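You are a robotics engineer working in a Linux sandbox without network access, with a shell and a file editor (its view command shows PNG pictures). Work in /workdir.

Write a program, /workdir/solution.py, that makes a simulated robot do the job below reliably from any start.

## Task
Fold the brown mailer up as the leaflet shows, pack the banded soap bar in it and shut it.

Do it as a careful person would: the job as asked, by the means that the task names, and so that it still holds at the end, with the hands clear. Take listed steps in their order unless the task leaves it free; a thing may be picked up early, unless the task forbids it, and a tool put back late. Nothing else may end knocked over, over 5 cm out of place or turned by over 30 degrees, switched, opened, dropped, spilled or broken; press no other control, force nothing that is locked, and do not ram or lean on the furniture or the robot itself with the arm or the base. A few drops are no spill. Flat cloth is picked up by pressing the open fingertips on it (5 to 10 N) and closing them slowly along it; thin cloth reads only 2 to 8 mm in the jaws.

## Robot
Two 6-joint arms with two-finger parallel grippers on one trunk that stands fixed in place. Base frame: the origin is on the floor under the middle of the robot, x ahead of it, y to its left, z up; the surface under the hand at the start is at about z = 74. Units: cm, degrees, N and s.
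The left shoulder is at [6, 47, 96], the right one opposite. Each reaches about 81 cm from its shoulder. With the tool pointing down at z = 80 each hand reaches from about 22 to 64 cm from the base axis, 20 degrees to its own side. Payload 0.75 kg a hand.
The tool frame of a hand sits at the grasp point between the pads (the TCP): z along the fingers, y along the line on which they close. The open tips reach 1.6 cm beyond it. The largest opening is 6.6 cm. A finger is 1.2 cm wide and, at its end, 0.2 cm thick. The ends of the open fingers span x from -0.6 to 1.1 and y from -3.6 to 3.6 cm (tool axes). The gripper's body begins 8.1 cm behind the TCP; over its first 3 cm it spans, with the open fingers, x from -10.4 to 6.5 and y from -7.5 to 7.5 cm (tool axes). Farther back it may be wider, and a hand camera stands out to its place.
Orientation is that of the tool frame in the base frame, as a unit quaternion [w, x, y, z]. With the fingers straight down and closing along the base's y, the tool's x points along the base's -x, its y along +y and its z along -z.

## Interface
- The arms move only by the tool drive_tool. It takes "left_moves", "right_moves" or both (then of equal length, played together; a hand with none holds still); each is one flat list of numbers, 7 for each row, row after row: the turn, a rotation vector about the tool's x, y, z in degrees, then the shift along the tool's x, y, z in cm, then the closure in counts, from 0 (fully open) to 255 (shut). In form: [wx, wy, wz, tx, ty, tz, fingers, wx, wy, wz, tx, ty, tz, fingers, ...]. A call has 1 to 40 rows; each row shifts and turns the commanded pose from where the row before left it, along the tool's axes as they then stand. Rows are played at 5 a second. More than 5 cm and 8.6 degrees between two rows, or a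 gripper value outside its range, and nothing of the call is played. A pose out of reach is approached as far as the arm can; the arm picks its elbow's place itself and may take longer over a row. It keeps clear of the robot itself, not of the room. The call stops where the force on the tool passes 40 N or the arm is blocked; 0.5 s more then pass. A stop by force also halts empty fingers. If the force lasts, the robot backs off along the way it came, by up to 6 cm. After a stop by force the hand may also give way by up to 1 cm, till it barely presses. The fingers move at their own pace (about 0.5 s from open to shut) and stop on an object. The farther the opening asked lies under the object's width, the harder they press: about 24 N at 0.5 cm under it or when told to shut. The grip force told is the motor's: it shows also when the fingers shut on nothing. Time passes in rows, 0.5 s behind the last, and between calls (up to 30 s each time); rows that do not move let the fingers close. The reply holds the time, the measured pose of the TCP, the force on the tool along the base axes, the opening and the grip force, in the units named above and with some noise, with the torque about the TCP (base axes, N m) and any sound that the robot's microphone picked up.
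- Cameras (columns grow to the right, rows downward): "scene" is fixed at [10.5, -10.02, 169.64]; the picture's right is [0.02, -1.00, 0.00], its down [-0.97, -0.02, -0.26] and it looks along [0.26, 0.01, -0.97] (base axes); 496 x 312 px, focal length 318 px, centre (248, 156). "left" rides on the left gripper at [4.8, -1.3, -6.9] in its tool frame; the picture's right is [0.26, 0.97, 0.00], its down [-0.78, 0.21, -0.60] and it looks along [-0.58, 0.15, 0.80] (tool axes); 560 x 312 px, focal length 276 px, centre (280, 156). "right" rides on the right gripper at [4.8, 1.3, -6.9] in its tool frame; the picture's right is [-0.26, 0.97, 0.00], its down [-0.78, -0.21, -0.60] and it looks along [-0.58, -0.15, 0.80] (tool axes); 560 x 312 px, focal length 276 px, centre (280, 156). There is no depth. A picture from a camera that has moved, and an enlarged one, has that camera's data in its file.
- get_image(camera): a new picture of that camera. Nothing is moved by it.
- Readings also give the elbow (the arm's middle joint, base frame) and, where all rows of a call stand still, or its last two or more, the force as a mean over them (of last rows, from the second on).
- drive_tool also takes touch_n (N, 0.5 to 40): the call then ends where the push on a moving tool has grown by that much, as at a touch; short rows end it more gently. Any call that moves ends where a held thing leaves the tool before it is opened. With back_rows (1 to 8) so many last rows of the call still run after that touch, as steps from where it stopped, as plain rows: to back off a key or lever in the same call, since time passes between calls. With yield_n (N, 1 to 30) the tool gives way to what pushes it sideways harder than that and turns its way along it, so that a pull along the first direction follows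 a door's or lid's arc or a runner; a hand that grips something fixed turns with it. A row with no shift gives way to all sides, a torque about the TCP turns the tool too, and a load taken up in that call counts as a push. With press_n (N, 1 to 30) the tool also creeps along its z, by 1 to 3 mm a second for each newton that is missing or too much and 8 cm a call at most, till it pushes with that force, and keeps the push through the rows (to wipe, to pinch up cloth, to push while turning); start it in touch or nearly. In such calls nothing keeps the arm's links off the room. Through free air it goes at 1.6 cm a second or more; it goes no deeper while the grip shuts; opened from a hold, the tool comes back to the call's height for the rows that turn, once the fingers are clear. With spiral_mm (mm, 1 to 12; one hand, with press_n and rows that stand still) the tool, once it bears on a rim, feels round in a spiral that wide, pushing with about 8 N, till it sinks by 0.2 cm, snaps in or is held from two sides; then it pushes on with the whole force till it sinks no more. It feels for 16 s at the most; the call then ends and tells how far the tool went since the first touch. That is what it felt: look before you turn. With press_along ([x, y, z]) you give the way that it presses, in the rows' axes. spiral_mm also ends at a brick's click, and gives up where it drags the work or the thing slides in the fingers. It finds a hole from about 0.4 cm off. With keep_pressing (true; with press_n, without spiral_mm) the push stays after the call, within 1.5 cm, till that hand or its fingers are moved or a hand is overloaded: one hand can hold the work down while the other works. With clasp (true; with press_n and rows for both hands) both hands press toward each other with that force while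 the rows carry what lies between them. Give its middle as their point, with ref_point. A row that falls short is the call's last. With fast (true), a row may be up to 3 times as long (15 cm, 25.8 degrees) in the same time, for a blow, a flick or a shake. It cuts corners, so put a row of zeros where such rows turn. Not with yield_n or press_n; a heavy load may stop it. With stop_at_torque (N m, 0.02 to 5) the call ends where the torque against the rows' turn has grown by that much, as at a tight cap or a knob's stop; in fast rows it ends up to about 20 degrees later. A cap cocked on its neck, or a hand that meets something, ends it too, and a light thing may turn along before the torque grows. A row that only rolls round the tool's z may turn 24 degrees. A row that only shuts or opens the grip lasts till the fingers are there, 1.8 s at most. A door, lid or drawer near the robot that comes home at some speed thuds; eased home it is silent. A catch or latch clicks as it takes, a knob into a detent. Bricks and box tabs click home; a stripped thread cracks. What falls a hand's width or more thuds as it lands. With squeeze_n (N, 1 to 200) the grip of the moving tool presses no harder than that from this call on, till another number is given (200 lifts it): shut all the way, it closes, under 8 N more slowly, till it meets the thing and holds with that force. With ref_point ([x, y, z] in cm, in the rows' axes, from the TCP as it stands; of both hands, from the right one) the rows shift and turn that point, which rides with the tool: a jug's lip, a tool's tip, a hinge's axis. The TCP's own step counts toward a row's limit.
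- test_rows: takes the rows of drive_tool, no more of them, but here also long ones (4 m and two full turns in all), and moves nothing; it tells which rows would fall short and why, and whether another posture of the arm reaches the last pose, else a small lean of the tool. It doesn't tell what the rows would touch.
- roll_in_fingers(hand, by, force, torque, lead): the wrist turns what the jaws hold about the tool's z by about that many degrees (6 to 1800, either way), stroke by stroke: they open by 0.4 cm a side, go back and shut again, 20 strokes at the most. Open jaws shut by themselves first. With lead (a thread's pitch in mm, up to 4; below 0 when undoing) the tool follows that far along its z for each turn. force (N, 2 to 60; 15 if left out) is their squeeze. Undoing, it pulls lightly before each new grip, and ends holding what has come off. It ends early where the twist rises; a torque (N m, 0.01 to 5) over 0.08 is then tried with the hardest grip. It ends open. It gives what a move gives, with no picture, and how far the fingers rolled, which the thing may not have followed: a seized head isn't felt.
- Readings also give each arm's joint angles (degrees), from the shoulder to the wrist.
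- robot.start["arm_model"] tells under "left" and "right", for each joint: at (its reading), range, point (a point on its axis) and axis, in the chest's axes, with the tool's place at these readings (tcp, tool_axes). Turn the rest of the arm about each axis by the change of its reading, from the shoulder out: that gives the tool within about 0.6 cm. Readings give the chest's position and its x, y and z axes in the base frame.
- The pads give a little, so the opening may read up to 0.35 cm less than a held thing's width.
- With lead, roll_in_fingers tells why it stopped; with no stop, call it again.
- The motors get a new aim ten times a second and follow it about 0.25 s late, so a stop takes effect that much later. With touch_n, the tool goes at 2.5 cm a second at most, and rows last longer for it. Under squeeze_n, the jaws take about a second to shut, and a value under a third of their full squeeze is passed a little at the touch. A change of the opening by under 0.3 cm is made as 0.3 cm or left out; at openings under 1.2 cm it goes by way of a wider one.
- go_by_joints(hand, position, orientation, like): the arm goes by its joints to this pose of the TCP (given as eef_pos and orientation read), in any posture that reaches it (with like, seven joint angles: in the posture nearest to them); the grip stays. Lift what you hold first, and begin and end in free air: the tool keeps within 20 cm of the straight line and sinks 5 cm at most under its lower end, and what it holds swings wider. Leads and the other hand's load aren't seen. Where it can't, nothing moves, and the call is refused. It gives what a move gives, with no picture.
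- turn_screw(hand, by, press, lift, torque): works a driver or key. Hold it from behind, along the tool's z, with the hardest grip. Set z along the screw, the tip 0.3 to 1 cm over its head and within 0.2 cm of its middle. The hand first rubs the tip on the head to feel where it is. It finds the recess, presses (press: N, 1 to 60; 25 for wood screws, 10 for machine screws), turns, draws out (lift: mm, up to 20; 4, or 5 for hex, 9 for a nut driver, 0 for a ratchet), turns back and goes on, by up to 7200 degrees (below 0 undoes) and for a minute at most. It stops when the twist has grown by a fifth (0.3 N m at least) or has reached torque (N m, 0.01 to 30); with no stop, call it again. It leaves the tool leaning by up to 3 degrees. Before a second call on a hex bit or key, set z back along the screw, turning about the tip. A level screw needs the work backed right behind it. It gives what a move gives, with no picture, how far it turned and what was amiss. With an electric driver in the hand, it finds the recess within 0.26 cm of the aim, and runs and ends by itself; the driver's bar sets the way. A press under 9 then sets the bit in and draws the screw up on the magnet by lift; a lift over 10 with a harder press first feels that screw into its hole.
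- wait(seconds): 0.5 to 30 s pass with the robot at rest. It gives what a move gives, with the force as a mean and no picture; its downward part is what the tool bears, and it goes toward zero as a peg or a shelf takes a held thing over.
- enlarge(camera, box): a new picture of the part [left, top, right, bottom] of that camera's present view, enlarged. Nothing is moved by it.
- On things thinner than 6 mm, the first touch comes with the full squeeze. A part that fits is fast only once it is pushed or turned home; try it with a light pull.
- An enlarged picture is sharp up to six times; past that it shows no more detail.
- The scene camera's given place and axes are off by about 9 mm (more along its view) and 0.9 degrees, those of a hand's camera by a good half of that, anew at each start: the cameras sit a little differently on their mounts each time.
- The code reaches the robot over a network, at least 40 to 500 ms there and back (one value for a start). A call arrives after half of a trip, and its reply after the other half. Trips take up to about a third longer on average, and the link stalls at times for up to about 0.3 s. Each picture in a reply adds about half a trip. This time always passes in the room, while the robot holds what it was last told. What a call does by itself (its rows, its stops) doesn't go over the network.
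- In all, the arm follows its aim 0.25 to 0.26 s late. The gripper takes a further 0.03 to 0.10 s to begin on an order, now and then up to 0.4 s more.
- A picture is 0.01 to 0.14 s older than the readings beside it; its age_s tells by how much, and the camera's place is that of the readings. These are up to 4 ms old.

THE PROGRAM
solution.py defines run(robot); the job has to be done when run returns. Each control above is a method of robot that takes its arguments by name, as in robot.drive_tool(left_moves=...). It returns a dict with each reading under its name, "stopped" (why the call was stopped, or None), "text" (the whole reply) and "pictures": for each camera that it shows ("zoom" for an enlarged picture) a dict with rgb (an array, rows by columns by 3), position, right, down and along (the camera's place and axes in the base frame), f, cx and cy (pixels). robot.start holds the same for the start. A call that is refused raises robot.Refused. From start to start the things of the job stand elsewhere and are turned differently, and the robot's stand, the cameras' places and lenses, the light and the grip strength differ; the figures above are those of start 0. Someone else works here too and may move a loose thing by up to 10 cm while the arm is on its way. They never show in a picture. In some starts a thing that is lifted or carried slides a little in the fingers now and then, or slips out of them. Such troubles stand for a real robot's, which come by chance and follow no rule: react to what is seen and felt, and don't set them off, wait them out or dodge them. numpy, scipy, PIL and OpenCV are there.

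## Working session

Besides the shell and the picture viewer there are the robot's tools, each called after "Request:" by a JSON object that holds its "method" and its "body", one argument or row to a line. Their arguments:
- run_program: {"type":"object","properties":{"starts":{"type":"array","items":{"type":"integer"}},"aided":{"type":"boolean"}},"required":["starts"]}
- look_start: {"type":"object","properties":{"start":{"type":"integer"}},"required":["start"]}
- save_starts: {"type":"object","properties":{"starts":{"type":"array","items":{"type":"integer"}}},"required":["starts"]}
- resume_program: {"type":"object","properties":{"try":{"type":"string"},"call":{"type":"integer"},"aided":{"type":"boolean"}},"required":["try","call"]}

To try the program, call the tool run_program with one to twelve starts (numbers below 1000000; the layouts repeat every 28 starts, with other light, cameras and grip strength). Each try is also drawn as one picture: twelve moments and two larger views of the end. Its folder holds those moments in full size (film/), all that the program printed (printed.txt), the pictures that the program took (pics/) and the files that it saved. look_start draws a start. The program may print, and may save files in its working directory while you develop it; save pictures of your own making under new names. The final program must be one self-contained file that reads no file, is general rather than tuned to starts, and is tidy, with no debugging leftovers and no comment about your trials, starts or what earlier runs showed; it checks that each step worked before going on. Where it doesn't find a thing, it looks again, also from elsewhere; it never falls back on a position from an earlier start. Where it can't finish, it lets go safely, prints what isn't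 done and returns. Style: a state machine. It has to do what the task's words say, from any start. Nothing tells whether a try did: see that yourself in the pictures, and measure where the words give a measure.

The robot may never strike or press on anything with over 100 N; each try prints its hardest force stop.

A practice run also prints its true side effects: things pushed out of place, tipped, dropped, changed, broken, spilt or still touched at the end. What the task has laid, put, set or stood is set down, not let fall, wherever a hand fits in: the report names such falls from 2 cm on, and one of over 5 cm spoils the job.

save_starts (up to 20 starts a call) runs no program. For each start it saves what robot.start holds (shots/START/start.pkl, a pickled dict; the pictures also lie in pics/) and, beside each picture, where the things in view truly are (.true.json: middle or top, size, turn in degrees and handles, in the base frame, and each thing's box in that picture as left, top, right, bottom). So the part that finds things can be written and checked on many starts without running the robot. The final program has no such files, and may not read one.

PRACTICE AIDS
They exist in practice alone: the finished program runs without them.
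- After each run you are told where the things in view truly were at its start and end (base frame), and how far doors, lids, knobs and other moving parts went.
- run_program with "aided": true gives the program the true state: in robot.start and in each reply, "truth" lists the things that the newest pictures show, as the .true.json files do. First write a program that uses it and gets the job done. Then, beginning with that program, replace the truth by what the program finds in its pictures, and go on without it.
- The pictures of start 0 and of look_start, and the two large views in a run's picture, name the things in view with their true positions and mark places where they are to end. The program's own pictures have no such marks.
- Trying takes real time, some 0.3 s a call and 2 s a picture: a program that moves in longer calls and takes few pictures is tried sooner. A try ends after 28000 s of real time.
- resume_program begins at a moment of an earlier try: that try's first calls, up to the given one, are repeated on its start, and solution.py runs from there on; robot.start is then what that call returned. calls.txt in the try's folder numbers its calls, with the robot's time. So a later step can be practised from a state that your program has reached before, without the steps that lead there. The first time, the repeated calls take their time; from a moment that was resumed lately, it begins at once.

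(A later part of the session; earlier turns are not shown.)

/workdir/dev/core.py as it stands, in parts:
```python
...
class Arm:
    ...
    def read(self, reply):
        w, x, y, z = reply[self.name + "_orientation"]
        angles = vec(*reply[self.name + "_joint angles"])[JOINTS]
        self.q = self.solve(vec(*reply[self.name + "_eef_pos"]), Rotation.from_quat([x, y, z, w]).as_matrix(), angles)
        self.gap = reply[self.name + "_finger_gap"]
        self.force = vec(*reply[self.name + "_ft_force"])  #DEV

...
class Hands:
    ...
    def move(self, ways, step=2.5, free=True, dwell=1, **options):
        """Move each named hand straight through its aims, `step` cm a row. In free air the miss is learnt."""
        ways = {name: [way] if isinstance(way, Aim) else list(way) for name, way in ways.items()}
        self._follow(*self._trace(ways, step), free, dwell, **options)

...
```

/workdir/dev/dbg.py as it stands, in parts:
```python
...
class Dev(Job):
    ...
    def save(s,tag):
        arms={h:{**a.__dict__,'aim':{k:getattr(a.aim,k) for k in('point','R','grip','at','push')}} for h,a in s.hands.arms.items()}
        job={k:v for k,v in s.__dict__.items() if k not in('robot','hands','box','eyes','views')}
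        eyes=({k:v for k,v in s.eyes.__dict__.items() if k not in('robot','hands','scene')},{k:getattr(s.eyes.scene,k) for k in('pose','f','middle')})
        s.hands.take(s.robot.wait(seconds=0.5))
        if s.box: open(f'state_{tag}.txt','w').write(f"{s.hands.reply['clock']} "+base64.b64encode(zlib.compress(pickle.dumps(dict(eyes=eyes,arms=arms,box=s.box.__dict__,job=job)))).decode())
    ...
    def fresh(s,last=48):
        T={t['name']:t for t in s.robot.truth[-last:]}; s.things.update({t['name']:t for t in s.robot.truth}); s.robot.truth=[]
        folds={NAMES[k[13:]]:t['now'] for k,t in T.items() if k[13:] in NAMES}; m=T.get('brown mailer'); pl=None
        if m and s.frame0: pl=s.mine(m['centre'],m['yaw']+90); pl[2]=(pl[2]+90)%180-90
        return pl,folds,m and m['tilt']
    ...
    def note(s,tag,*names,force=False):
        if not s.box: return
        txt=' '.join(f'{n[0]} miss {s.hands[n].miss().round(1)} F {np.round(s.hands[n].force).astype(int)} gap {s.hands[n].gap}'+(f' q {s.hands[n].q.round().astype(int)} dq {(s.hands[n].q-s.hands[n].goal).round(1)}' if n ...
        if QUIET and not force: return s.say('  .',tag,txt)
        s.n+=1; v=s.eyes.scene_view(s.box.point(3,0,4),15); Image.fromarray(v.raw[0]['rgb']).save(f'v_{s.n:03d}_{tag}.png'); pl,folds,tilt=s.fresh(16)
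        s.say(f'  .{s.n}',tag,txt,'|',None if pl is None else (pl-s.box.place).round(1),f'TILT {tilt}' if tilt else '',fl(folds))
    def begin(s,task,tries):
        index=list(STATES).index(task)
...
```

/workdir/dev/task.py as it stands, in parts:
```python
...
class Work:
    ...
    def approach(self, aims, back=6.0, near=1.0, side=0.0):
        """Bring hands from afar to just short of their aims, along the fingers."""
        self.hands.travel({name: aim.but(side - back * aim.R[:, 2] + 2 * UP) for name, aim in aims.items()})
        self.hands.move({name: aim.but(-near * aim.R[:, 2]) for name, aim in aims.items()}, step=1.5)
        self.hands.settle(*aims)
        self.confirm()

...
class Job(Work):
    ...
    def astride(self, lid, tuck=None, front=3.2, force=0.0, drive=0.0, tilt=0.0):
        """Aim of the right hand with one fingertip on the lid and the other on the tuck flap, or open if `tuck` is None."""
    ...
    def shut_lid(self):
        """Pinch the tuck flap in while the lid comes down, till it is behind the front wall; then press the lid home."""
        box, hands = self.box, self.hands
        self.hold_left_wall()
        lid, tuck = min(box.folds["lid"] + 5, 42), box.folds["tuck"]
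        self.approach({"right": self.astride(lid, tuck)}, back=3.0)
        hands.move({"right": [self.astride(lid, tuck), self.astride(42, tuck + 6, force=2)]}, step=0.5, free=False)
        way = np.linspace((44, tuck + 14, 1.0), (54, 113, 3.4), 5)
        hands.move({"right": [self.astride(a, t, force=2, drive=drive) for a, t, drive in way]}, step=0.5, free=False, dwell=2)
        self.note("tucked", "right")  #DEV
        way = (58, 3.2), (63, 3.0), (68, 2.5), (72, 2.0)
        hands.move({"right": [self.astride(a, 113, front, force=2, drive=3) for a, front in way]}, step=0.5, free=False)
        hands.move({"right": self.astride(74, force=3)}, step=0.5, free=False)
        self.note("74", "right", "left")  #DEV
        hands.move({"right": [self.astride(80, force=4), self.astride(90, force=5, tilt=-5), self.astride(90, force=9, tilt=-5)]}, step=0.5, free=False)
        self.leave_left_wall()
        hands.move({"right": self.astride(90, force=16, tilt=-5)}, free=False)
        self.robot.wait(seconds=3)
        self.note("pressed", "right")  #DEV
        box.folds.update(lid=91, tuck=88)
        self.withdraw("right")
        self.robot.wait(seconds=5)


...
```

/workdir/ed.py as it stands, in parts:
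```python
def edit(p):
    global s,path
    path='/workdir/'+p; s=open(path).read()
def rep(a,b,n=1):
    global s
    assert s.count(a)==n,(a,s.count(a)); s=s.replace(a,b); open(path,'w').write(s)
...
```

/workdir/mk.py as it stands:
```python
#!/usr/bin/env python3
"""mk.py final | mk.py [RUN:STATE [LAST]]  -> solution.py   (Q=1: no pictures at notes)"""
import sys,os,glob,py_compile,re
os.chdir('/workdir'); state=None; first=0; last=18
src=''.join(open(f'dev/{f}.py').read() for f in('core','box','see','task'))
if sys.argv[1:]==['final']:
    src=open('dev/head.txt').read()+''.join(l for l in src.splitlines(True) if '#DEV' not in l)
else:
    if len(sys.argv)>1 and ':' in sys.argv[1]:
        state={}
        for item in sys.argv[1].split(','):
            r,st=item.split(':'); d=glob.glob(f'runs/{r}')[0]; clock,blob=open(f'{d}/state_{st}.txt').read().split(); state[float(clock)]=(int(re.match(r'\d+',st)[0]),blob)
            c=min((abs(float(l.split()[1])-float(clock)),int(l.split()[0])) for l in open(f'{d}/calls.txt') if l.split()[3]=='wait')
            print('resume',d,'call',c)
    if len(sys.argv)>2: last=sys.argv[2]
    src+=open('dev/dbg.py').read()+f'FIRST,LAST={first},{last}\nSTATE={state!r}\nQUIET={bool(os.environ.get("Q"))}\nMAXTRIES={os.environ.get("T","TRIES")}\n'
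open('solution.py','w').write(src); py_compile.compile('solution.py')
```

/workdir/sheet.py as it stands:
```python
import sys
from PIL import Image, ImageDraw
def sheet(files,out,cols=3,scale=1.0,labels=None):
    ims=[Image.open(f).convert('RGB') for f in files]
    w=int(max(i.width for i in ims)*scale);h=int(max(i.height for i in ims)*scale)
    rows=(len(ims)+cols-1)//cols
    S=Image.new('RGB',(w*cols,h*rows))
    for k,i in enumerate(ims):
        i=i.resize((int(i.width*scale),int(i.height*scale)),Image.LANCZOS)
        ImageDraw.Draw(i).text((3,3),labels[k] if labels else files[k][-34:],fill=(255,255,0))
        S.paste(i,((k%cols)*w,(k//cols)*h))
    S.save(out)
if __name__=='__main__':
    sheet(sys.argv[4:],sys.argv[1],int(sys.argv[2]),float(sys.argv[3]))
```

```bash
cd /workdir && for s in 7 18 21; do d=$(ls -d runs/106_*start$s); echo "#### $d"; awk '/== 14/{p=1} p' $d/out.txt | cut -c1-260 | head -n 45; done
```

```text
#### runs/106_start7
== 14 turn the wings in 
   confirm [-0.05 -0.    0.11] 0.95
  . twisted l miss [0.4 0.1 0.3] F [-5  8 -1] gap 0.18
  . twisted r miss [ 0.2 -0.1  0.2] F [2 1 3] gap 0.18
[18] look 1170s [32.8 -5.9 -0.2] fit 0.97 back=89 front=89 Lw=59 lid=-42 Rw=55 tuck=68 | off [-0.  -0.1 -0.4]  
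== 15 fold the right wing 
   confirm [0.01 0.04 0.19] 0.93
  . crimped r miss [ 0.4 -0.4 -0.1] F [3 0 0] gap 1.12
[19] look 1227s [33.3 -5.9  1.1] fit 0.96 back=89 front=89 Lw=59 lid=-41 Rw=96 tuck=68 | off [-0.1 -0.2 -0.1]  
== 16 fold the left wing 
   confirm [-0.01  0.05 -0.12] 0.93
  . crimped l miss [0.3 0.2 0. ] F [ 8 -4 -5] gap 1.06
[20] look 1279s [33.5 -6.2  1.1] fit 0.96 back=89 front=89 Lw=98 lid=-42 Rw=95 tuck=68 | off [-0.  -0.1 -0.1]  
== 17 bring the lid forward 
   confirm [ 0.02 -0.03 -0.14] 0.94
[21] look 1314s [32.3 -5.8  0.2] fit 0.98 back=89 front=89 Lw=98 lid=-41 Rw=95 tuck=68 | off [ 0.  -0.1 -0. ]  
   confirm [-0.    0.07 -0.  ] 0.94
  . lowered r miss [ 0.3 -0.2  0. ] F [2 2 2] gap 0.0 l miss [-0.  -0.1 -0.1] F [ 4 -4  8] gap 5.1
[22] look 1362s [32.2 -5.6  0.5] fit 0.93 back=89 front=89 Lw=100 lid=25 Rw=97 tuck=65 | off [-0.  -0.  -0.7]  Lt-13
== 18 shut the lid 
   confirm [0.05 0.04 0.02] 0.92
  . tucked r miss [-0.2 -0.1 -0.3] F [-2  1 -1] gap 3.49
  . 74 r miss [ 1.4 -0.2  0.6] F [7 2 4] gap 6.59 q [ 57  25 102  18  36 -43] dq [-1.4 -0.3 -0.4 -0.4 -0.5 -1. ] l miss [-0.  -0.1 -0.1] F [ 1 -3 10] gap 5.1
   !! 1400.3 {'stopped': 'stopped in row 7 (right hand): the force on the tool passed its limit at 40 N (the readings are from after the stop); the commanded pose is now the measured one', 'stopped in row 7 (right hand)': 'the force on the too
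TROUBLE shut the lid stopped in row 7 (right hand): the force on the tool passed its limit at 40 N (the readings are from after the stop); the commanded pose is now the measured one
  .23 trouble  | [ 0.1  0.2 -0.3]  back=90 front=89 Lbe=89 Lfe=89 Li=84 Lo=89 Lt=95 Lw=125 lid=70 Rw=93 tuck=101
[24] look 1421s [32.2 -5.5 -0.1] fit 0.89 back=89 front=89 Lw=100 lid=93 Rw=97 tuck=83 | off [-0.1 -0.1 -0.3]  lid+23 tuck-19 Lt-14
RESULT 19 1426s
#### runs/106_start18
== 14 turn the wings in 
   confirm [-0.09 -0.01  0.16] 0.94
  . twisted l miss [ 0.1 -0.2  0.6] F [-11  21  -2] gap 0.2
  . twisted r miss [ 0.2 -0.1  0.1] F [5 9 4] gap 0.2
[18] look 1035s [32.4 -6.  -1. ] fit 0.97 back=89 front=89 Lw=58 lid=-41 Rw=55 tuck=67 | off [ 0. -0. -0.]  Lw+5
== 15 fold the right wing 
   confirm [-0.04 -0.02 -0.06] 0.96
  . crimped r miss [ 0.3 -0.2 -0.3] F [ 6  1 -6] gap 1.15
[19] look 1076s [32.8 -5.9 -0.6] fit 0.98 back=89 front=89 Lw=58 lid=-41 Rw=98 tuck=67 | off [-0.  -0.  -0.7]  
== 16 fold the left wing 
   confirm [ 0.02 -0.03 -0.23] 0.95
  . crimped l miss [-0.   0.1 -0.3] F [ 2 -1 -2] gap 0.87
[20] look 1120s [33.  -6.1 -1.4] fit 0.96 back=89 front=89 Lw=97 lid=-40 Rw=97 tuck=67 | off [-0.   0.  -0.4]  
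== 17 bring the lid forward 
   confirm [ 0.05 -0.02 -0.01] 0.95
  . lowered r miss [ 0.3 -0.5 -0.1] F [7 3 0] gap 0.0 l miss [-1.3 -0.5 -0.4] F [ 1 -3 11] gap 5.32 q [  44   40  116  118   54 -158] dq [ 1.4 -0.1 -0.4 -2.5 -1.2 -1.1]
[21] look 1160s [ 29.4  -4.5 -25.1] fit 0.87 back=89 front=89 Lw=104 lid=6 Rw=97 tuck=70 | off [-0.   0.1 -0.2]  Lw+11 Lt-14
== 17 bring the lid forward (try 1)
   confirm [-0.04 -0.    0.36] 0.83
[22] look 1183s [32.3 -5.1 -4. ] fit 0.91 back=89 front=89 Lw=100 lid=5 Rw=97 tuck=63 | off [-0.   0.  -0.1]  Lw+6 Lt-13
   confirm [ 0.02  0.04 -0.07] 0.91
  . lowered r miss [ 0.2 -0.1  0.1] F [2 0 0] gap 0.0 l miss [-1.3 -0.6 -0.3] F [ 1 -5 10] gap 5.24 q [  43   39  116  114   56 -156] dq [ 1.5 -0.2 -0.4 -2.2 -1.1 -0.3]
[23] look 1218s [ 29.7  -4.8 -15.8] fit 0.84 back=89 front=89 Lw=105 lid=9 Rw=95 tuck=69 | off [0.  0.  0.2]  Lw+11 Lt-14
== 17 bring the lid forward (try 2)
   confirm [ 0.03 -0.05 -0.1 ] 0.83
[24] look 1243s [31.5 -5.5 -4.5] fit 0.89 back=89 front=89 Lw=100 lid=8 Rw=97 tuck=65 | off [-0.   0.  -0.6]  Lw+6 Lt-13
   confirm [-0.01 -0.   -0.12] 0.89
  . lowered r miss [ 0.6 -0.4  0. ] F [2 0 0] gap 0.0 l miss [-0.6 -0.3 -0.3] F [ 4 -5  8] gap 5.24
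[25] look 1277s [30.2 -5.3 -9.4] fit 0.87 back=89 front=89 Lw=100 lid=15 Rw=94 tuck=64 | off [-0.   0.  -0.5]  Lw+7 Lt-14
== 18 shut the lid 
   confirm [ 0.02 -0.02 -0.13] 0.87
[26] look 1302s [31.2 -5.6 -4.1] fit 0.89 back=89 front=89 Lw=98 lid=15 Rw=97 tuck=64 | off [ 0.   0.1 -0.1]  Lt-13
   confirm [-0.02 -0.03 -0.13] 0.9
  . tucked r miss [-0.1 -0.4  0.1] F [-3 -1  2] gap 3.47
   !! 1338.3 {'stopped': 'stopped in row 10 (right hand): the held thing left the tool; the commanded pose is now the measured one', 'stopped in row 10 (right hand)': 'the held thing left the tool; the commanded pose is now the measured one'}
  . 74 r miss [-0.3 -0.6 -0.7] F [ 6  8 -1] gap 6.61 q [ 60  24 105  17  34 -37] dq [-0.2  0.2  1.   0.7 -0.  -0.3] l miss [-0.3  0.1 -0.2] F [ 0 -1 17] gap 5.15
  . pressed r miss [-0.2 -0.7 -0.1] F [ 2  3 12] gap 6.58
[27] look 1363s [31.3 -5.6 -3.7] fit 0.86 back=89 front=89 Lw=98 lid=100 Rw=97 tuck=90 | off [ 0.1  0.  -0.8]  lid+9
RESULT 19 1366s
#### runs/106_start21
== 14 turn the wings in 
   confirm [-0.09  0.04  0.02] 0.91
  . twisted l miss [ 0.2 -0.1  0.2] F [-5  9 -1] gap 0.2
  . twisted r miss [0.  0.2 0.2] F [0 1 0] gap 0.2
[18] look 1003s [32.8 -1.9 -0.8] fit 0.95 back=89 front=89 Lw=60 lid=-40 Rw=56 tuck=68 | off [0.2 0.  0.6]  Lw+6
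== 15 fold the right wing 
   confirm [-0.06  0.08 -0.02] 0.94
  . crimped r miss [ 0.3 -0.3 -0.3] F [ 6  2 -5] gap 0.99
[19] look 1042s [33.2 -1.6 -1. ] fit 0.95 back=89 front=89 Lw=59 lid=-39 Rw=99 tuck=67 | off [ 0.1 -0.   0.4]  Rw+5
== 16 fold the left wing 
   confirm [-0.02 -0.15 -0.15] 0.92
  . crimped l miss [ 0.4  0.4 -0.2] F [-1  2 -2] gap 0.93
[20] look 1089s [33.7 -1.9 -2.3] fit 0.97 back=89 front=89 Lw=96 lid=-39 Rw=98 tuck=68 | off [ 0.2 -0.   0.2]  
== 17 bring the lid forward 
   confirm [-0.05  0.05 -0.08] 0.95
[21] look 1117s [32.7 -2.   0. ] fit 0.94 back=89 front=89 Lw=96 lid=-39 Rw=98 tuck=67 | off [0.1 0.  0.4]  
   confirm [-0.04  0.06 -0.02] 0.92
  . lowered r miss [ 0.5 -0.3 -0. ] F [6 3 0] gap 0.0 l miss [-0.8 -0.3 -0.3] F [ 1 -4  9] gap 5.1
[22] look 1156s [31.1 -1.9 -7.1] fit 0.87 back=89 front=89 Lw=99 lid=14 Rw=98 tuck=61 | off [ 0.1 -0.1  0.3]  tuck-5 Lw+7 Lt-14 Li+14 Rw+5
== 18 shut the lid 
   confirm [ 0.03  0.06 -0.07] 0.83
  . tucked r miss [ 3.1 -1.3  1. ] F [8 3 6] gap 3.77 q [ 68  27 100 -42  33  14] dq [-3.5 -0.9  0.  -1.1 -0.2 -0.2]
  . 74 r miss [ 4.  -1.6  1.1] F [11 -2 10] gap 6.61 q [ 60  28  96   7  37 -27] dq [-4.3 -1.   0.  -1.4 -0.8 -1.2] l miss [-1.  -0.2 -0.3] F [ 0  0 11] gap 5.13 q [  38   38  119  107   61 -158] dq [ 0.9 -0.3 -0.4 -2.9 -1.2  0.8]
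  . pressed r miss [ 2.2 -0.5  1.6] F [ 8  3 21] gap 6.61 q [ 61  30  95  16  38 -33] dq [-2.  -1.7  0.  -1.4 -0.4 -0.7]
[23] look 1210s [25.6 -1.4 -6.7] fit 0.58 back=89 front=89 Lw=99 lid=89 Rw=98 tuck=77 | off [ 0.2 -0.   0.7]  Lw+7 Lt-14 Rw+24
[24] look 1215s [25.1 -1.4 -6.6] fit 0.74 back=89 front=89 Lw=92 Rw=91 tuck=109 | off [-0.3 -0.1  0.8]  tuck+29 Lt-14 Li+14 Rw+17
== 17 bring the lid forward (try 1)
   confirm [ 0.21  0.19 -1.43] 0.63
[25] look 1243s [ 26.1  -1.2 -10.4] fit 0.66 back=89 front=89 Lw=90 Rw=89 tuck=94 | off [-0.3 -0.   0. ]  tuck+14 Lt-14 Li+15 Rw+14
   confirm [-0.04  0.    0.8 ] 0.61
[26] look 1268s [ 26.2  -1.1 -10.7] fit 0.60 back=89 front=89 Lw=96 Rw=88 tuck=94 | off [-0.4  0.   0.7]  tuck+14 Lt-14 Li+15 Rw+14
[27] look 1271s [ 26.1  -1.2 -10.5] fit 0.77 back=89 front=89 Lw=90 Rw=83 tuck=101 | off [-0.4 -0.   0.9]  tuck+22 Lt-14 Li+15 Rw+8
   confirm [ 0.3   0.22 -1.24] 0.59
[28] look 1296s [31.5 -1.5 -4.2] fit 0.65 back=89 front=89 Lw=91 Rw=94 tuck=103 | off [-0.2  0.   0.2]  tuck+24 Lt-13 Li+14 Rw+19
   confirm [ 0.16  0.15 -0.03] 0.59
  . lowered r miss [ 0.7 -0.4 -0.1] F [4 2 0] gap 0.0 l miss [-0.5 -0.  -0.4] F [-1  0 11] gap 5.1
[29] look 1333s [ 28.1  -1.8 -25.9] fit 0.85 back=89 front=89 Lw=85 lid=14 Rw=94 tuck=95 | off [ 0.1 -0.2  1.5]  tuck+15 Lw-7 Lt-14 Li+15 Rw+17
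== 18 shut the lid (try 1)
   confirm [ 0.    0.02 -0.13] 0.86
[30] look 1356s [ 29.   -1.3 -19.5] fit 0.87 back=89 front=89 Lw=87 lid=14 Rw=94 tuck=84 | off [0.  0.  0.9]  Lt-14 Li+14 Rw+17
   confirm [ 0.04  0.06 -0.06] 0.89
[31] look 1380s [ 29.5  -1.2 -16.3] fit 0.88 back=89 front=89 Lw=89 lid=13 Rw=94 tuck=85 | off [0.1 0.  1.1]  tuck+6 Lt-13 Li+14 Rw+17
   confirm [0.04 0.06 0.01] 0.88
[32] look 1403s [ 30.2  -1.  -13.2] fit 0.89 back=89 front=89 Lw=94 lid=13 Rw=91 tuck=86 | off [ 0.1 -0.1  0.3]  tuck+7 Lt-14 Li+14 Rw+14
   confirm [0.   0.05 0.03] 0.87
```

```bash
cd /workdir && for s in 11 12 19 20 22 23 25 26; do d=$(ls -d runs/106_*start$s); echo "#### $d"; awk '/== 17/{p=1} p' $d/out.txt | cut -c1-220 | head -n 12; done; ls runs | tail -n 30
```

```text
#### runs/106_start11
== 17 bring the lid forward 
   confirm [0.02 0.05 0.02] 0.94
  . lowered r miss [ 0.2 -0.3 -0.2] F [ 7  3 -1] gap 0.0 l miss [-0.3  0.1 -0.1] F [ 2 -3  8] gap 5.3
[31] look 1652s [33.2 -6.3 -0.6] fit 0.90 back=89 front=89 Lw=98 lid=26 Rw=97 tuck=62 | off [0.1 0.  0.5]  Lw+5 Lt-9
== 18 shut the lid 
   confirm [0.03 0.09 0.01] 0.88
  . tucked r miss [-0.5  0.2  0. ] F [-2  1 -3] gap 3.5
  . 74 r miss [ 0.8 -0.1  0.6] F [ 2 -1  1] gap 6.6 q [ 56  24 104  19  35 -46] dq [-0.8 -0.5 -0.1  0.1 -0.3 -1.2] l miss [-0.4 -0.1 -0.2] F [ 1 -2 10] gap 5.28
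  . pressed r miss [ 0.3 -0.2  0. ] F [4 4 9] gap 6.6
[32] look 1713s [32.8 -6.3 -2.8] fit 0.77 back=89 front=89 Lw=98 lid=103 Rw=97 tuck=85 | off [0.1 0.1 0.3]  lid+12
RESULT 19 1717s
#### runs/106_start12
== 17 bring the lid forward 
   confirm [-0.03  0.08  0.18] 0.92
[27] look 1348s [32.5 -2.   0.4] fit 0.98 back=89 front=89 Lw=97 lid=-38 Rw=98 tuck=66 | off [ 0.  -0.  -0.1]  
   confirm [0.03 0.02 0.01] 0.96
  . lowered r miss [0.5 0.4 0.2] F [5 3 1] gap 0.0 l miss [-0.4 -0.2 -0.2] F [ 1 -3 10] gap 5.24
[28] look 1386s [32.5 -2.   0.3] fit 0.92 back=89 front=89 Lw=93 lid=24 Rw=97 tuck=64 | off [-0.  -0.1 -0.2]  Lt-14 Li+15
== 18 shut the lid 
   confirm [ 0.01  0.01 -0.14] 0.91
  . tucked r miss [0.6 0.5 0.3] F [-1  0  1] gap 3.54
  . 74 r miss [0.3 0.5 0.1] F [2 1 0] gap 6.6 l miss [-0.2 -0.  -0.1] F [ 1 -2 11] gap 5.22
  . pressed r miss [ 0.1  0.4 -0.1] F [2 5 9] gap 6.6
[29] look 1446s [32.4 -2.1 -0.1] fit 0.83 back=89 front=89 Lw=93 lid=103 Rw=97 tuck=90 | off [ 0.  -0.1  0.4]  Lt-14
#### runs/106_start19
== 17 bring the lid forward 
   confirm [-0.01 -0.03 -0.05] 0.94
[20] look 1260s [32.3 -6.  -0.7] fit 0.95 back=89 front=89 Lw=94 lid=-43 Rw=99 tuck=67 | off [ 0.2  0.  -0.3]  
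   confirm [0.02 0.06 0.12] 0.91
  . lowered r miss [ 0.1 -0.2 -0.1] F [ 0  0 -1] gap 0.0 l miss [-0.1  0.2 -0.2] F [ 1 -1 11] gap 5.1
[21] look 1303s [32.3 -6.1 -0.8] fit 0.91 back=89 front=89 Lw=93 lid=25 Rw=100 tuck=65 | off [ 0.1 -0.  -0.3]  Rw+6
== 18 shut the lid 
   confirm [ 0.1   0.08 -0.06] 0.88
  . tucked r miss [-0.3  0.2 -0.1] F [-4 -3  0] gap 3.7
   !! 1335.4 {'stopped': 'stopped in row 10 (right hand): the held thing left the tool; the commanded pose is now the measured one', 'stopped in row 10 (right hand)': 'the held thing left the tool; the commanded pose is 
  . 74 r miss [-0.  -0.2 -0.2] F [ 0 -1 -1] gap 6.58 l miss [-0.1  0.3 -0.3] F [ 2 -1  9] gap 5.31
  . pressed r miss [-0.1 -0.1 -0.1] F [ 3  4 10] gap 6.54
#### runs/106_start20
== 17 bring the lid forward 
   confirm [-0.01  0.13  0.05] 0.94
[20] look 1161s [32.6  0.1  0. ] fit 0.99 back=89 front=89 Lw=96 lid=-41 Rw=96 tuck=67 | off [-0.1  0.  -0.6]  
   confirm [-0.01 -0.01  0.01] 0.97
  . lowered r miss [ 0.6 -0.1  0.1] F [5 3 1] gap 0.0 l miss [-0.2 -0.1 -0.2] F [ 2 -5  8] gap 5.13
[21] look 1202s [32.4  0.3 -0.4] fit 0.92 back=89 front=89 Lw=95 lid=22 Rw=102 tuck=65 | off [-0.1  0.   0. ]  Lt-14 Li+15 Rw+9
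== 18 shut the lid 
   confirm [-0.05 -0.05 -0.15] 0.93
  . tucked r miss [-0.3 -0.2 -0.2] F [-3  2  2] gap 3.43
  . 74 r miss [ 1.3 -0.5  0.4] F [4 2 3] gap 6.6 q [ 62  32  90  12  40 -37] dq [-1.3 -0.6  0.5 -0.7 -0.8 -0.8] l miss [-0.2  0.  -0.2] F [ 2 -4 10] gap 5.13
  . pressed r miss [ 0.3 -0.7 -0.2] F [ 4  6 10] gap 6.6
[22] look 1266s [31.8  0.4 -2.6] fit 0.89 back=89 front=89 Lw=95 lid=105 Rw=102 tuck=90 | off [ 0.  -0.  -0.2]  Lt-14 Li+15
#### runs/106_start22
== 17 bring the lid forward 
   confirm [-0.1   0.07 -0.03] 0.9
[19] look 1056s [32.5 -1.4  1.2] fit 0.93 back=89 front=89 Lw=98 lid=-40 Rw=97 tuck=67 | off [ 0.1  0.  -0.8]  
   confirm [0.03 0.03 0.08] 0.75
  . lowered r miss [0.3 0.1 0.2] F [7 4 2] gap 0.0 l miss [-0.2 -0.1 -0.2] F [ 1 -3  9] gap 5.3
[20] look 1093s [32.3 -1.3  0.4] fit 0.89 back=89 front=89 Lw=100 lid=22 Rw=99 tuck=63 | off [ 0.1 -0.  -0.6]  Lw+6 Lt-14 Li+15
== 18 shut the lid 
   confirm [-0.02  0.03 -0.01] 0.65
  . tucked r miss [-0.3  0.2  0. ] F [ 0  8 -1] gap 3.69
   !! 1121.3 {'stopped': 'stopped in row 10 (right hand): the held thing left the tool; the commanded pose is now the measured one', 'stopped in row 10 (right hand)': 'the held thing left the tool; the commanded pose is 
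  . 74 r miss [ 0.1 -0.4 -0.1] F [ 0 -1  0] gap 6.59 l miss [-0.2  0.  -0.2] F [ 0 -2 15] gap 5.3
  . pressed r miss [ 0.  -0.4 -0. ] F [ 5 10 12] gap 6.59
#### runs/106_start23
== 17 bring the lid forward 
   confirm [ 0.01  0.05 -0.07] 0.93
[19] look 1103s [32.6 -1.8 -0.2] fit 0.96 back=89 front=89 Lw=98 lid=-41 Rw=99 tuck=67 | off [ 0.   0.  -0.4]  
   confirm [-0.04 -0.01  0.06] 0.97
  . lowered r miss [ 0.4 -0.1  0.3] F [4 4 2] gap 0.0 l miss [-0.6 -0.1 -0.2] F [ 0 -5  6] gap 5.28
[20] look 1145s [32.4 -1.7 -1.2] fit 0.90 back=89 front=89 Lw=96 lid=21 Rw=101 tuck=63 | off [0.  0.  0.5]  Lt-14 Li+14 Rw+5
== 18 shut the lid 
   confirm [-0.01  0.04 -0.03] 0.91
  . tucked r miss [-0.3 -0.   0. ] F [-2  4  3] gap 3.53
  . 74 r miss [ 1.  -0.5  0.4] F [ 2 -2  3] gap 6.61 q [ 61  29  95  14  38 -41] dq [-1.1 -0.6  0.4 -0.4 -0.3 -0.4] l miss [-0.6  0.  -0.3] F [ 1 -3  8] gap 5.28
  . pressed r miss [ 0.4 -0.6 -0. ] F [ 1 -1 10] gap 6.61
[21] look 1199s [32.  -1.6 -3.7] fit 0.87 back=89 front=89 Lw=96 lid=90 Rw=99 tuck=87 | off [-0.  -0.1  0.1]  Lt-14 Li+15
#### runs/106_start25
== 17 bring the lid forward 
   confirm [-0.01 -0.01  0.11] 0.96
[23] look 1317s [32.5 -1.6  0.4] fit 0.98 back=89 front=89 Lw=93 lid=-43 Rw=96 tuck=68 | off [-0.   0.1  0.1]  
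   confirm [ 0.03 -0.01  0.07] 0.95
  . lowered r miss [ 0.2 -0.1  0.1] F [-1 -1  1] gap 0.0 l miss [-0.3  0.  -0.2] F [ 0 -1 11] gap 5.36
[24] look 1360s [32.5 -1.6  0.2] fit 0.94 back=89 front=89 Lw=96 lid=23 Rw=95 tuck=66 | off [-0.1  0.1 -0.1]  Li+6
== 18 shut the lid 
   confirm [ 0.08 -0.07  0.08] 0.92
  . tucked r miss [-0.2  0.1 -0.1] F [-2  4  1] gap 3.64
  . 74 r miss [ 0.3 -0.2 -0.2] F [1 2 0] gap 6.6 l miss [-0.2  0.1 -0.2] F [ 0  0 10] gap 5.36
  . pressed r miss [ 0.2 -0.3 -0.1] F [ 3  3 12] gap 6.6
[25] look 1417s [32.5 -1.7  0.5] fit 0.84 back=89 front=89 Lw=96 lid=90 Rw=95 tuck=87 | off [-0.   0.   0.1]  Li+6
#### runs/106_start26
== 17 bring the lid forward 
   confirm [ 0.03  0.14 -0.04] 0.94
  . lowered r miss [ 0.4 -0.1 -0.1] F [7 5 0] gap 0.0 l miss [-0.3  0.1 -0.2] F [ 0  0 11] gap 5.3
[26] look 1338s [32.9 -1.9 -1.6] fit 0.91 back=89 front=89 Lw=103 lid=25 Rw=110 tuck=61 | off [-0.1 -0.   0.2]  tuck-5 Lw+9 Lt-6 Li+6 Rw+16
== 18 shut the lid 
   confirm [ 0.08  0.1  -0.04] 0.89
  . tucked r miss [-0.3  0.  -0.2] F [-5 -6 -1] gap 3.54
  . 74 r miss [ 1.1 -0.1  0.4] F [6 6 3] gap 6.6 q [ 63  30  94   7  38 -38] dq [-0.9 -0.  -0.6 -0.9 -0.3  0.4] l miss [-0.5 -0.1 -0.3] F [ 2 -3  9] gap 5.08
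  . pressed r miss [ 0.6 -0.2  0. ] F [10 12  9] gap 6.6
[27] look 1392s [32.4 -2.1 -2.8] fit 0.78 back=89 front=89 Lw=103 lid=98 Rw=110 tuck=90 | off [-0.  -0.2 -0. ]  Lt-14 Li+14 Rw+16
RESULT 19 1395s
102_start16
102_start17
102_start2
102_start7
102_start9
104_start12
105_start12
106_start11
106_start12
106_start18
106_start19
106_start20
106_start21
106_start22
106_start23
106_start24
106_start25
106_start26
106_start7
107_start12
107_start14
107_start25
107_start26
108_start0
108_start11
108_start12
108_start14
108_start24
108_start25
108_start26
```

```bash
cd /workdir && ls runs/106_start7 runs/106_start7/film | head -n 90 | tr '\n' ' '; cat runs/106_start7/printed.txt | tail -n 30 | cut -c1-250
```

```text
runs/106_start7: calls.txt film film.png look_001.pkl look_002.pkl look_003.pkl look_004.pkl look_005.pkl look_006.pkl look_007.pkl look_008.pkl look_009.pkl look_010.pkl look_011.pkl look_012.pkl look_013.pkl look_014.pkl look_015.pkl look_016.pkl look_017.pkl look_018.pkl look_019.pkl look_020.pkl look_021.pkl look_022.pkl look_024.pkl out.txt pics printed.txt solution.py state_1.txt state_10.txt state_11.txt state_12.txt state_13.txt state_14.txt state_15.txt state_16.txt state_17.txt state_18.txt state_19.txt state_1a.txt state_2.txt state_3.txt state_4.txt state_5.txt state_6.txt state_7.txt state_8.txt state_9.txt v_023_trouble.png  runs/106_start7/film: 00_0s.png 01_47s.png 02_106s.png 03_162s.png 04_227s.png 05_319s.png 06_503s.png 07_702s.png 08_866s.png 09_1014s.png 10_1247s.png 11_1426s.png    sizes [0.1  0.15 0.12 0.02 0.06 0.04 0.13 0.08 0.08 0.06 0.11 0.12 0.12 0.05 0.08 0.18 0.11 0.12 0.09]
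shut the lid: stopped in row 7 (right hand): the force on the tool passed its limit at 40 N (the readings are from after the stop); the commanded pose is now the measured one
```

View /workdir/runs/106_start7/v_023_trouble.png

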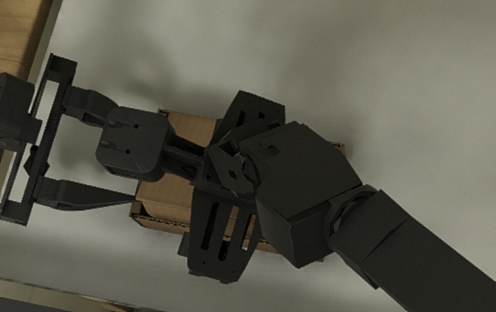

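```bash
cd /workdir && python3 - <<'E'
exec(open('/workdir/ed.py').read())
edit('dev/dbg.py')
rep("""pl,folds,tilt=s.fresh(16)
""","""pl,folds,tilt=s.fresh(16)
        for cam in CAMS: Image.fromarray(s.robot.get_image(camera=cam)['pictures'][cam]['rgb']).save(f'v_{s.n:03d}_{cam}.png'); folds={**s.fresh(16)[1],**folds}
""")
edit('mk.py')
rep("""\\nMAXTRIES=""","""\\nCAMS={os.environ.get("V","").split()}\\nMAXTRIES=""")
edit('dev/task.py')
rep("""        hands.move({"right": [self.astride(a, 113, front, force=2, drive=3) for a, front in way]}, step=0.5, free=False)
""","""        hands.move({"right": [self.astride(a, 113, front, force=2, drive=3) for a, front in way]}, step=0.5, free=False)
        self.note("72", "right", "left")  #DEV
""")
rep("""        self.approach({"right": self.astride(lid, tuck)}, back=3.0)
        hands.move({"right": [self.astride(lid, tuck), self.astride(42, tuck + 6, force=2)]}, step=0.5, free=False)
""","""        self.approach({"right": self.astride(lid, tuck)}, back=3.0)
        self.note("near", "right", "left")  #DEV
        hands.move({"right": [self.astride(lid, tuck), self.astride(42, tuck + 6, force=2)]}, step=0.5, free=False)
        self.note("42", "right", "left")  #DEV
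""")
E
cat ed.py; V=left T=1 ./mk.py 106_start7:18,106_start18:17 -1
```

```text
def edit(p):
    global s,path
    path='/workdir/'+p; s=open(path).read()
def rep(a,b,n=1):
    global s
    assert s.count(a)==n,(a,s.count(a)); s=s.replace(a,b); open(path,'w').write(s)
def span(a,b): return s[s.index(a):s.index(b) if b else None]
resume runs/106_start7 call (0.0, 593)
resume runs/106_start18 call (0.0, 571)
```

Request:
{"method": "resume_program", "body": {
  "try": "106_start7",
  "call": 593,
  "aided": true
}}

```text
start 7: the program ran to its end; ended at 1432 s after 40 calls; force stops 1, the hardest at 40 N; side effects: none; picture: runs/109_start7/film.png
truly, at the start (base frame, cm): brown mailer middle [26.8, -5.1, 74.1], turned -92.0 degrees; banded soap bar middle [35.8, -32.7, 75.5], turned 170.0 degrees; brown mailer inside top [27.2, -5.1, 74.3], turned -92.0 degrees; brown mailer left outer wall middle [27.1, 6.5, 74.1], turned to -0.0 degrees (shut 90.0, open 0.0); brown mailer back wall middle [34.7, -5.3, 74.1], turned to -0.0 degrees (shut 90.0, open 0.0); brown mailer left back ear middle [34.9, 5.4, 74.1], turned to 0.0 degrees (shut 90.0, open 0.0); brown mailer left wall top middle [27.2, 9.6, 74.1], turned to -0.0 degrees (shut 90.0, open 0.0); brown mailer front wall middle [19.0, -4.9, 74.1], turned to -0.0 degrees (shut 90.0, open 0.0); brown mailer left front ear middle [19.4, 5.9, 74.1], turned to -0.0 degrees (shut 90.0, open 0.0); brown mailer left inner wall middle [27.3, 12.6, 74.1], turned to -0.0 degrees (shut 90.0, open 0.0); brown mailer lid middle [42.5, -5.5, 74.1], turned to -0.0 degrees (shut 90.0, open 0.0); brown mailer left lid wing middle [42.8, 4.2, 74.1], turned to 0.0 degrees (shut 90.0, open 0.0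); brown mailer right outer wall middle [26.5, -16.7, 74.1], turned to -0.0 degrees (shut 90.0, open 0.0); brown mailer right back ear middle [34.3, -16.0, 74.1], turned to 0.0 degrees (shut 90.0, open 0.0); guest soap middle [44.8, -42.0, 76.7], turned -93.0 degrees; guest soap middle [38.8, -42.0, 76.7], turned -88.0 degrees
truly, at the end (base frame, cm): brown mailer middle [32.4, -5.3, 74.2], turned -90.0 degrees; banded soap bar middle [32.0, -5.5, 75.8], turned -89.0 degrees; brown mailer right wall top middle [32.5, -13.8, 79.7], turned to 80.0 degrees (shut 90.0, open 0.0); brown mailer right lid wing middle [32.2, -12.8, 79.3], turned to 93.1 degrees (shut 90.0, open 0.0); brown mailer right outer wall middle [32.5, -14.1, 76.9], turned to 89.6 degrees (shut 90.0, open 0.0); brown mailer right inner wall middle [32.5, -13.4, 77.1], turned to 99.1 degrees (shut 90.0, open 0.0); brown mailer lid middle [32.9, -5.3, 81.2], turned to 72.1 degrees (shut 90.0, open 0.0); brown mailer tuck flap middle [27.9, -5.3, 80.4], turned to 101.1 degrees (shut 90.0, open 0.0); brown mailer left wall top middle [32.4, 3.3, 79.6], turned to 94.9 degrees (shut 90.0, open 0.0); brown mailer front wall middle [27.3, -5.3, 76.9], turned to 89.4 degrees (shut 90.0, open 0.0); brown mailer left lid wing middle [32.2, 2.2, 79.3], turned to 95.7 degrees (shut 90.0, open 0.0); brown mailer left outer wall middle [32.4, 3.6, 76.9], turned to 89.5 degrees (shut 90.0, open 0.0); brown mailer left inner wall middle [32.4, 2.9, 76.9], turned to 84.3 degrees (shut 90.0, open 0.0); brown mailer back wall middle [37.6, -5.2, 76.9], turned to 89.7 degrees (shut 90.0, open 0.0); guest soap middle [26.8, -42.0, 76.7], turned -87.0 degrees; guest soap middle [32.8, -42.0, 76.7], turned -92.0 degrees
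truly, parts that move: brown mailer left outer wall turns from 90 (shut) to 0 (open) degrees: -0 at the start, -1.5 to 90.5 on the way, 89.5 at the end; brown mailer back wall turns from 90 (shut) to 0 (open) degrees: -0 at the start, -0 to 150.4 on the way, 89.7 at the end; brown mailer left back ear turns from 90 (shut) to 0 (open) degrees: 0 at the start, -36.6 to 141 on the way, 89.4 at the end; brown mailer left wall top turns from 90 (shut) to 0 (open) degrees: -0 at the start, -1.5 to 98.2 on the way, 94.9 at the end; brown mailer front wall turns from 90 (shut) to 0 (open) degrees: -0 at the start, -0 to 139.6 on the way, 89.4 at the end; brown mailer left front ear turns from 90 (shut) to 0 (open) degrees: -0 at the start, -10.1 to 153.8 on the way, 89.4 at the end; brown mailer left inner wall turns from 90 (shut) to 0 (open) degrees: -0 at the start, -1.1 to 110.6 on the way, 84.3 at the end; brown mailer lid turns from 90 (shut) to 0 (open) degrees: -0 at the start, -74 to 72.5 on the way, 72.1 at the end
shut the lid: stopped in row 7 (right hand): the force on the tool passed its limit at 40 N (the readings are from after the stop); the commanded pose is now the measured one
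```

Request:
{"method": "resume_program", "body": {
  "try": "106_start18",
  "call": 571,
  "aided": true
}}

```text
start 18: the program ran to its end; ended at 1159 s after 20 calls; force stops 0; side effects: none; picture: runs/110_start18/film.png
truly, at the start (base frame, cm): brown mailer middle [33.6, -6.5, 74.1], turned -97.0 degrees; banded soap bar middle [28.1, -30.0, 75.5], turned -179.0 degrees; brown mailer inside top [34.0, -6.5, 74.3], turned -97.0 degrees; brown mailer front wall middle [25.8, -5.6, 74.1], turned to 0.0 degrees (shut 90.0, open 0.0); brown mailer left front ear middle [27.1, 5.1, 74.1], turned to -0.0 degrees (shut 90.0, open 0.0); brown mailer left outer wall middle [35.0, 5.0, 74.1], turned to -0.0 degrees (shut 90.0, open 0.0); brown mailer left wall top middle [35.3, 8.1, 74.1], turned to -0.0 degrees (shut 90.0, open 0.0); guest soap middle [38.8, -42.0, 76.7], turned -88.0 degrees; guest soap middle [44.8, -42.0, 76.7], turned -93.0 degrees; guest soap middle [32.8, -42.0, 76.7], turned -92.0 degrees; brown mailer left inner wall middle [35.7, 11.1, 74.1], turned to -0.0 degrees (shut 90.0, open 0.0); brown mailer back wall middle [41.5, -7.4, 74.1], turned to -0.0 degrees (shut 90.0, open 0.0); brown mailer left back ear middle [42.6, 3.3, 74.1], turned to 0.0 degrees (shut 90.0, open 0.0); brown mailer right front ear middle [24.6, -16.2, 74.1], turned to -0.0 degrees (shut 90.0, open 0.0); guest soap middle [26.8, -42.0, 76.7], turned -87.0 degrees; brown mailer right outer wall middle [32.2, -18.0, 74.1], turned to -0.0 degrees (shut 90.0, open 0.0)
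truly, at the end (base frame, cm): brown mailer middle [30.7, -5.8, 74.1], turned -102.0 degrees; banded soap bar middle [30.2, -6.1, 75.8], turned -101.0 degrees; brown mailer inside top [31.1, -5.9, 74.3], turned -102.0 degrees; brown mailer right lid wing middle [31.7, -13.7, 84.4], turned to 94.1 degrees (shut 90.0, open 0.0); brown mailer tuck flap middle [32.3, -6.1, 90.3], turned to 66.3 degrees (shut 90.0, open 0.0); brown mailer right wall top middle [29.0, -14.1, 79.7], turned to 80.5 degrees (shut 90.0, open 0.0); brown mailer lid middle [35.1, -6.7, 84.6], turned to 5.4 degrees (shut 90.0, open 0.0); brown mailer right outer wall middle [28.9, -14.4, 76.9], turned to 89.6 degrees (shut 90.0, open 0.0); brown mailer right inner wall middle [29.1, -13.7, 77.1], turned to 98.6 degrees (shut 90.0, open 0.0); brown mailer left lid wing middle [34.7, 1.1, 84.4], turned to 93.9 degrees (shut 90.0, open 0.0); brown mailer left wall top middle [32.4, 2.6, 79.6], turned to 94.6 degrees (shut 90.0, open 0.0); brown mailer back wall middle [35.7, -6.8, 76.9], turned to 91.0 degrees (shut 90.0, open 0.0); brown mailer front wall middle [25.6, -4.7, 76.9], turned to 89.5 degrees (shut 90.0, open 0.0); brown mailer left front ear middle [29.5, 3.2, 76.8], turned to 89.4 degrees (shut 90.0, open 0.0); brown mailer left outer wall middle [32.5, 2.9, 76.9], turned to 89.5 degrees (shut 90.0, open 0.0); brown mailer left inner wall middle [32.3, 2.2, 76.9], turned to 84.6 degrees (shut 90.0, open 0.0)
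truly, parts that move: brown mailer front wall turns from 90 (shut) to 0 (open) degrees: 0 at the start, 0 to 139.1 on the way, 89.5 at the end; brown mailer left front ear turns from 90 (shut) to 0 (open) degrees: -0 at the start, -9 to 150.6 on the way, 89.4 at the end; brown mailer left outer wall turns from 90 (shut) to 0 (open) degrees: -0 at the start, -0 to 90.5 on the way, 89.5 at the end; brown mailer left wall top turns from 90 (shut) to 0 (open) degrees: -0 at the start, -0 to 98 on the way, 94.6 at the end; brown mailer left inner wall turns from 90 (shut) to 0 (open) degrees: -0 at the start, -0 to 110.8 on the way, 84.6 at the end; brown mailer back wall turns from 90 (shut) to 0 (open) degrees: -0 at the start, -0 to 149.3 on the way, 91 at the end; brown mailer left back ear turns from 90 (shut) to 0 (open) degrees: 0 at the start, -32 to 141.8 on the way, 89.4 at the end; brown mailer right front ear turns from 90 (shut) to 0 (open) degrees: -0 at the start, -9 to 150.9 on the way, 89.4 at the end
```

```bash
cd /workdir && cut -c1-250 runs/109_start7/out.txt; cut -c1-250 runs/110_start18/out.txt; python3 sheet.py /tmp/s.png 3 1 runs/109_start7/v_*_left.png runs/110_start18/v_*.png
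```

```text
== 18 shut the lid 
   confirm [ 0.01 -0.03  0.04] 0.92
  .23 near r miss [ 0.  -0.1 -0. ] F [1 0 0] gap 5.1 l miss [ 0.  -0.2 -0.1] F [ 4 -6  7] gap 5.1 | [0.  0.1 0.7]  back=91 front=89 Lbe=89 Lfe=89 Li=84 Lo=90 Lt=95 Lw=96 lid=24 Rw=93 tuck=67
  .24 42 r miss [-0.3  0.  -0.3] F [8 9 2] gap 5.11 l miss [ 0.  -0.1 -0.1] F [ 3 -6  8] gap 5.1 | [0.  0.1 0.7]  back=91 front=89 Lbe=89 Lfe=89 Li=84 Lo=90 Lt=95 Lw=99 lid=46 Rw=93 tuck=69
  .25 tucked r miss [-0.2 -0.1 -0.2] F [-3  0  0] gap 3.49 | [0.  0.1 0.7]  back=91 front=89 Lbe=89 Lfe=89 Li=84 Lo=89 Lt=95 Lw=105 lid=56 Rw=93 tuck=115
  .26 72 r miss [ 0.4 -0.1  0.6] F [-7 -8  9] gap 3.11 l miss [ 0.  -0.1 -0.2] F [ 2 -3  9] gap 5.1 | [0.1 0.2 0.7]  back=90 front=90 Lbe=89 Lfe=89 Li=84 Lo=89 Lt=96 Lw=113 lid=67 Rw=93 tuck=116
  .27 74 r miss [ 1.3 -0.2  0.6] F [ 3 -1  4] gap 6.59 q [ 58  25 102  17  36 -43] dq [-1.1 -0.4 -0.4 -1.  -0.5 -0.1] l miss [-0.  -0.1 -0.1] F [ 2 -3  8] gap 5.1 | [ 0.   0.1 -0.3]  back=90 front=89 Lbe=89 Lfe=89 Li=84 Lo=89 Lt=95 Lw=121 lid=67 Rw=9
   !! 1406.4 {'stopped': 'stopped in row 7 (right hand): the force on the tool passed its limit at 40 N (the readings are from after the stop); the commanded pose is now the measured one', 'stopped in row 7 (right hand)': 'the force on the too
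TROUBLE shut the lid stopped in row 7 (right hand): the force on the tool passed its limit at 40 N (the readings are from after the stop); the commanded pose is now the measured one
  .28 trouble  | [-0.1  0.1 -0.3]  back=90 front=89 Lbe=89 Lfe=89 Li=84 Lo=90 Lt=95 Lw=101 lid=72 Rw=93 tuck=101
[29] look 1427s [32.1 -5.4 -0.1] fit 0.89 back=89 front=89 Lw=100 lid=93 Rw=97 tuck=83 | off [-0.   0.  -0.3]  lid+21 tuck-18 Lt-14
RESULT 19 1431s
== 17 bring the lid forward 
   confirm [ 0.04 -0.04  0.02] 0.96
  .21 lowered r miss [ 0.3 -0.3 -0. ] F [1 2 1] gap 0.0 l miss [-1.2 -0.6 -0.3] F [ 1 -3 12] gap 5.32 q [  44   40  115  118   54 -157] dq [ 1.2 -0.1 -0.8 -2.9 -1.2  0.4] | [ -2.6  -0.  -10.6]  back=91 Lbe=89 Lfe=89 Li=85 Lo=90 Lt=95 Lw=96 lid=37 Rw=
[22] look 1159s [ 30.5  -6.  -11.9] fit 0.87 back=89 front=89 Lw=103 lid=9 Rw=98 tuck=63 | off [ 0.   0.1 -0. ]  Lw+9 Lt-14
RESULT 17 1159s
```

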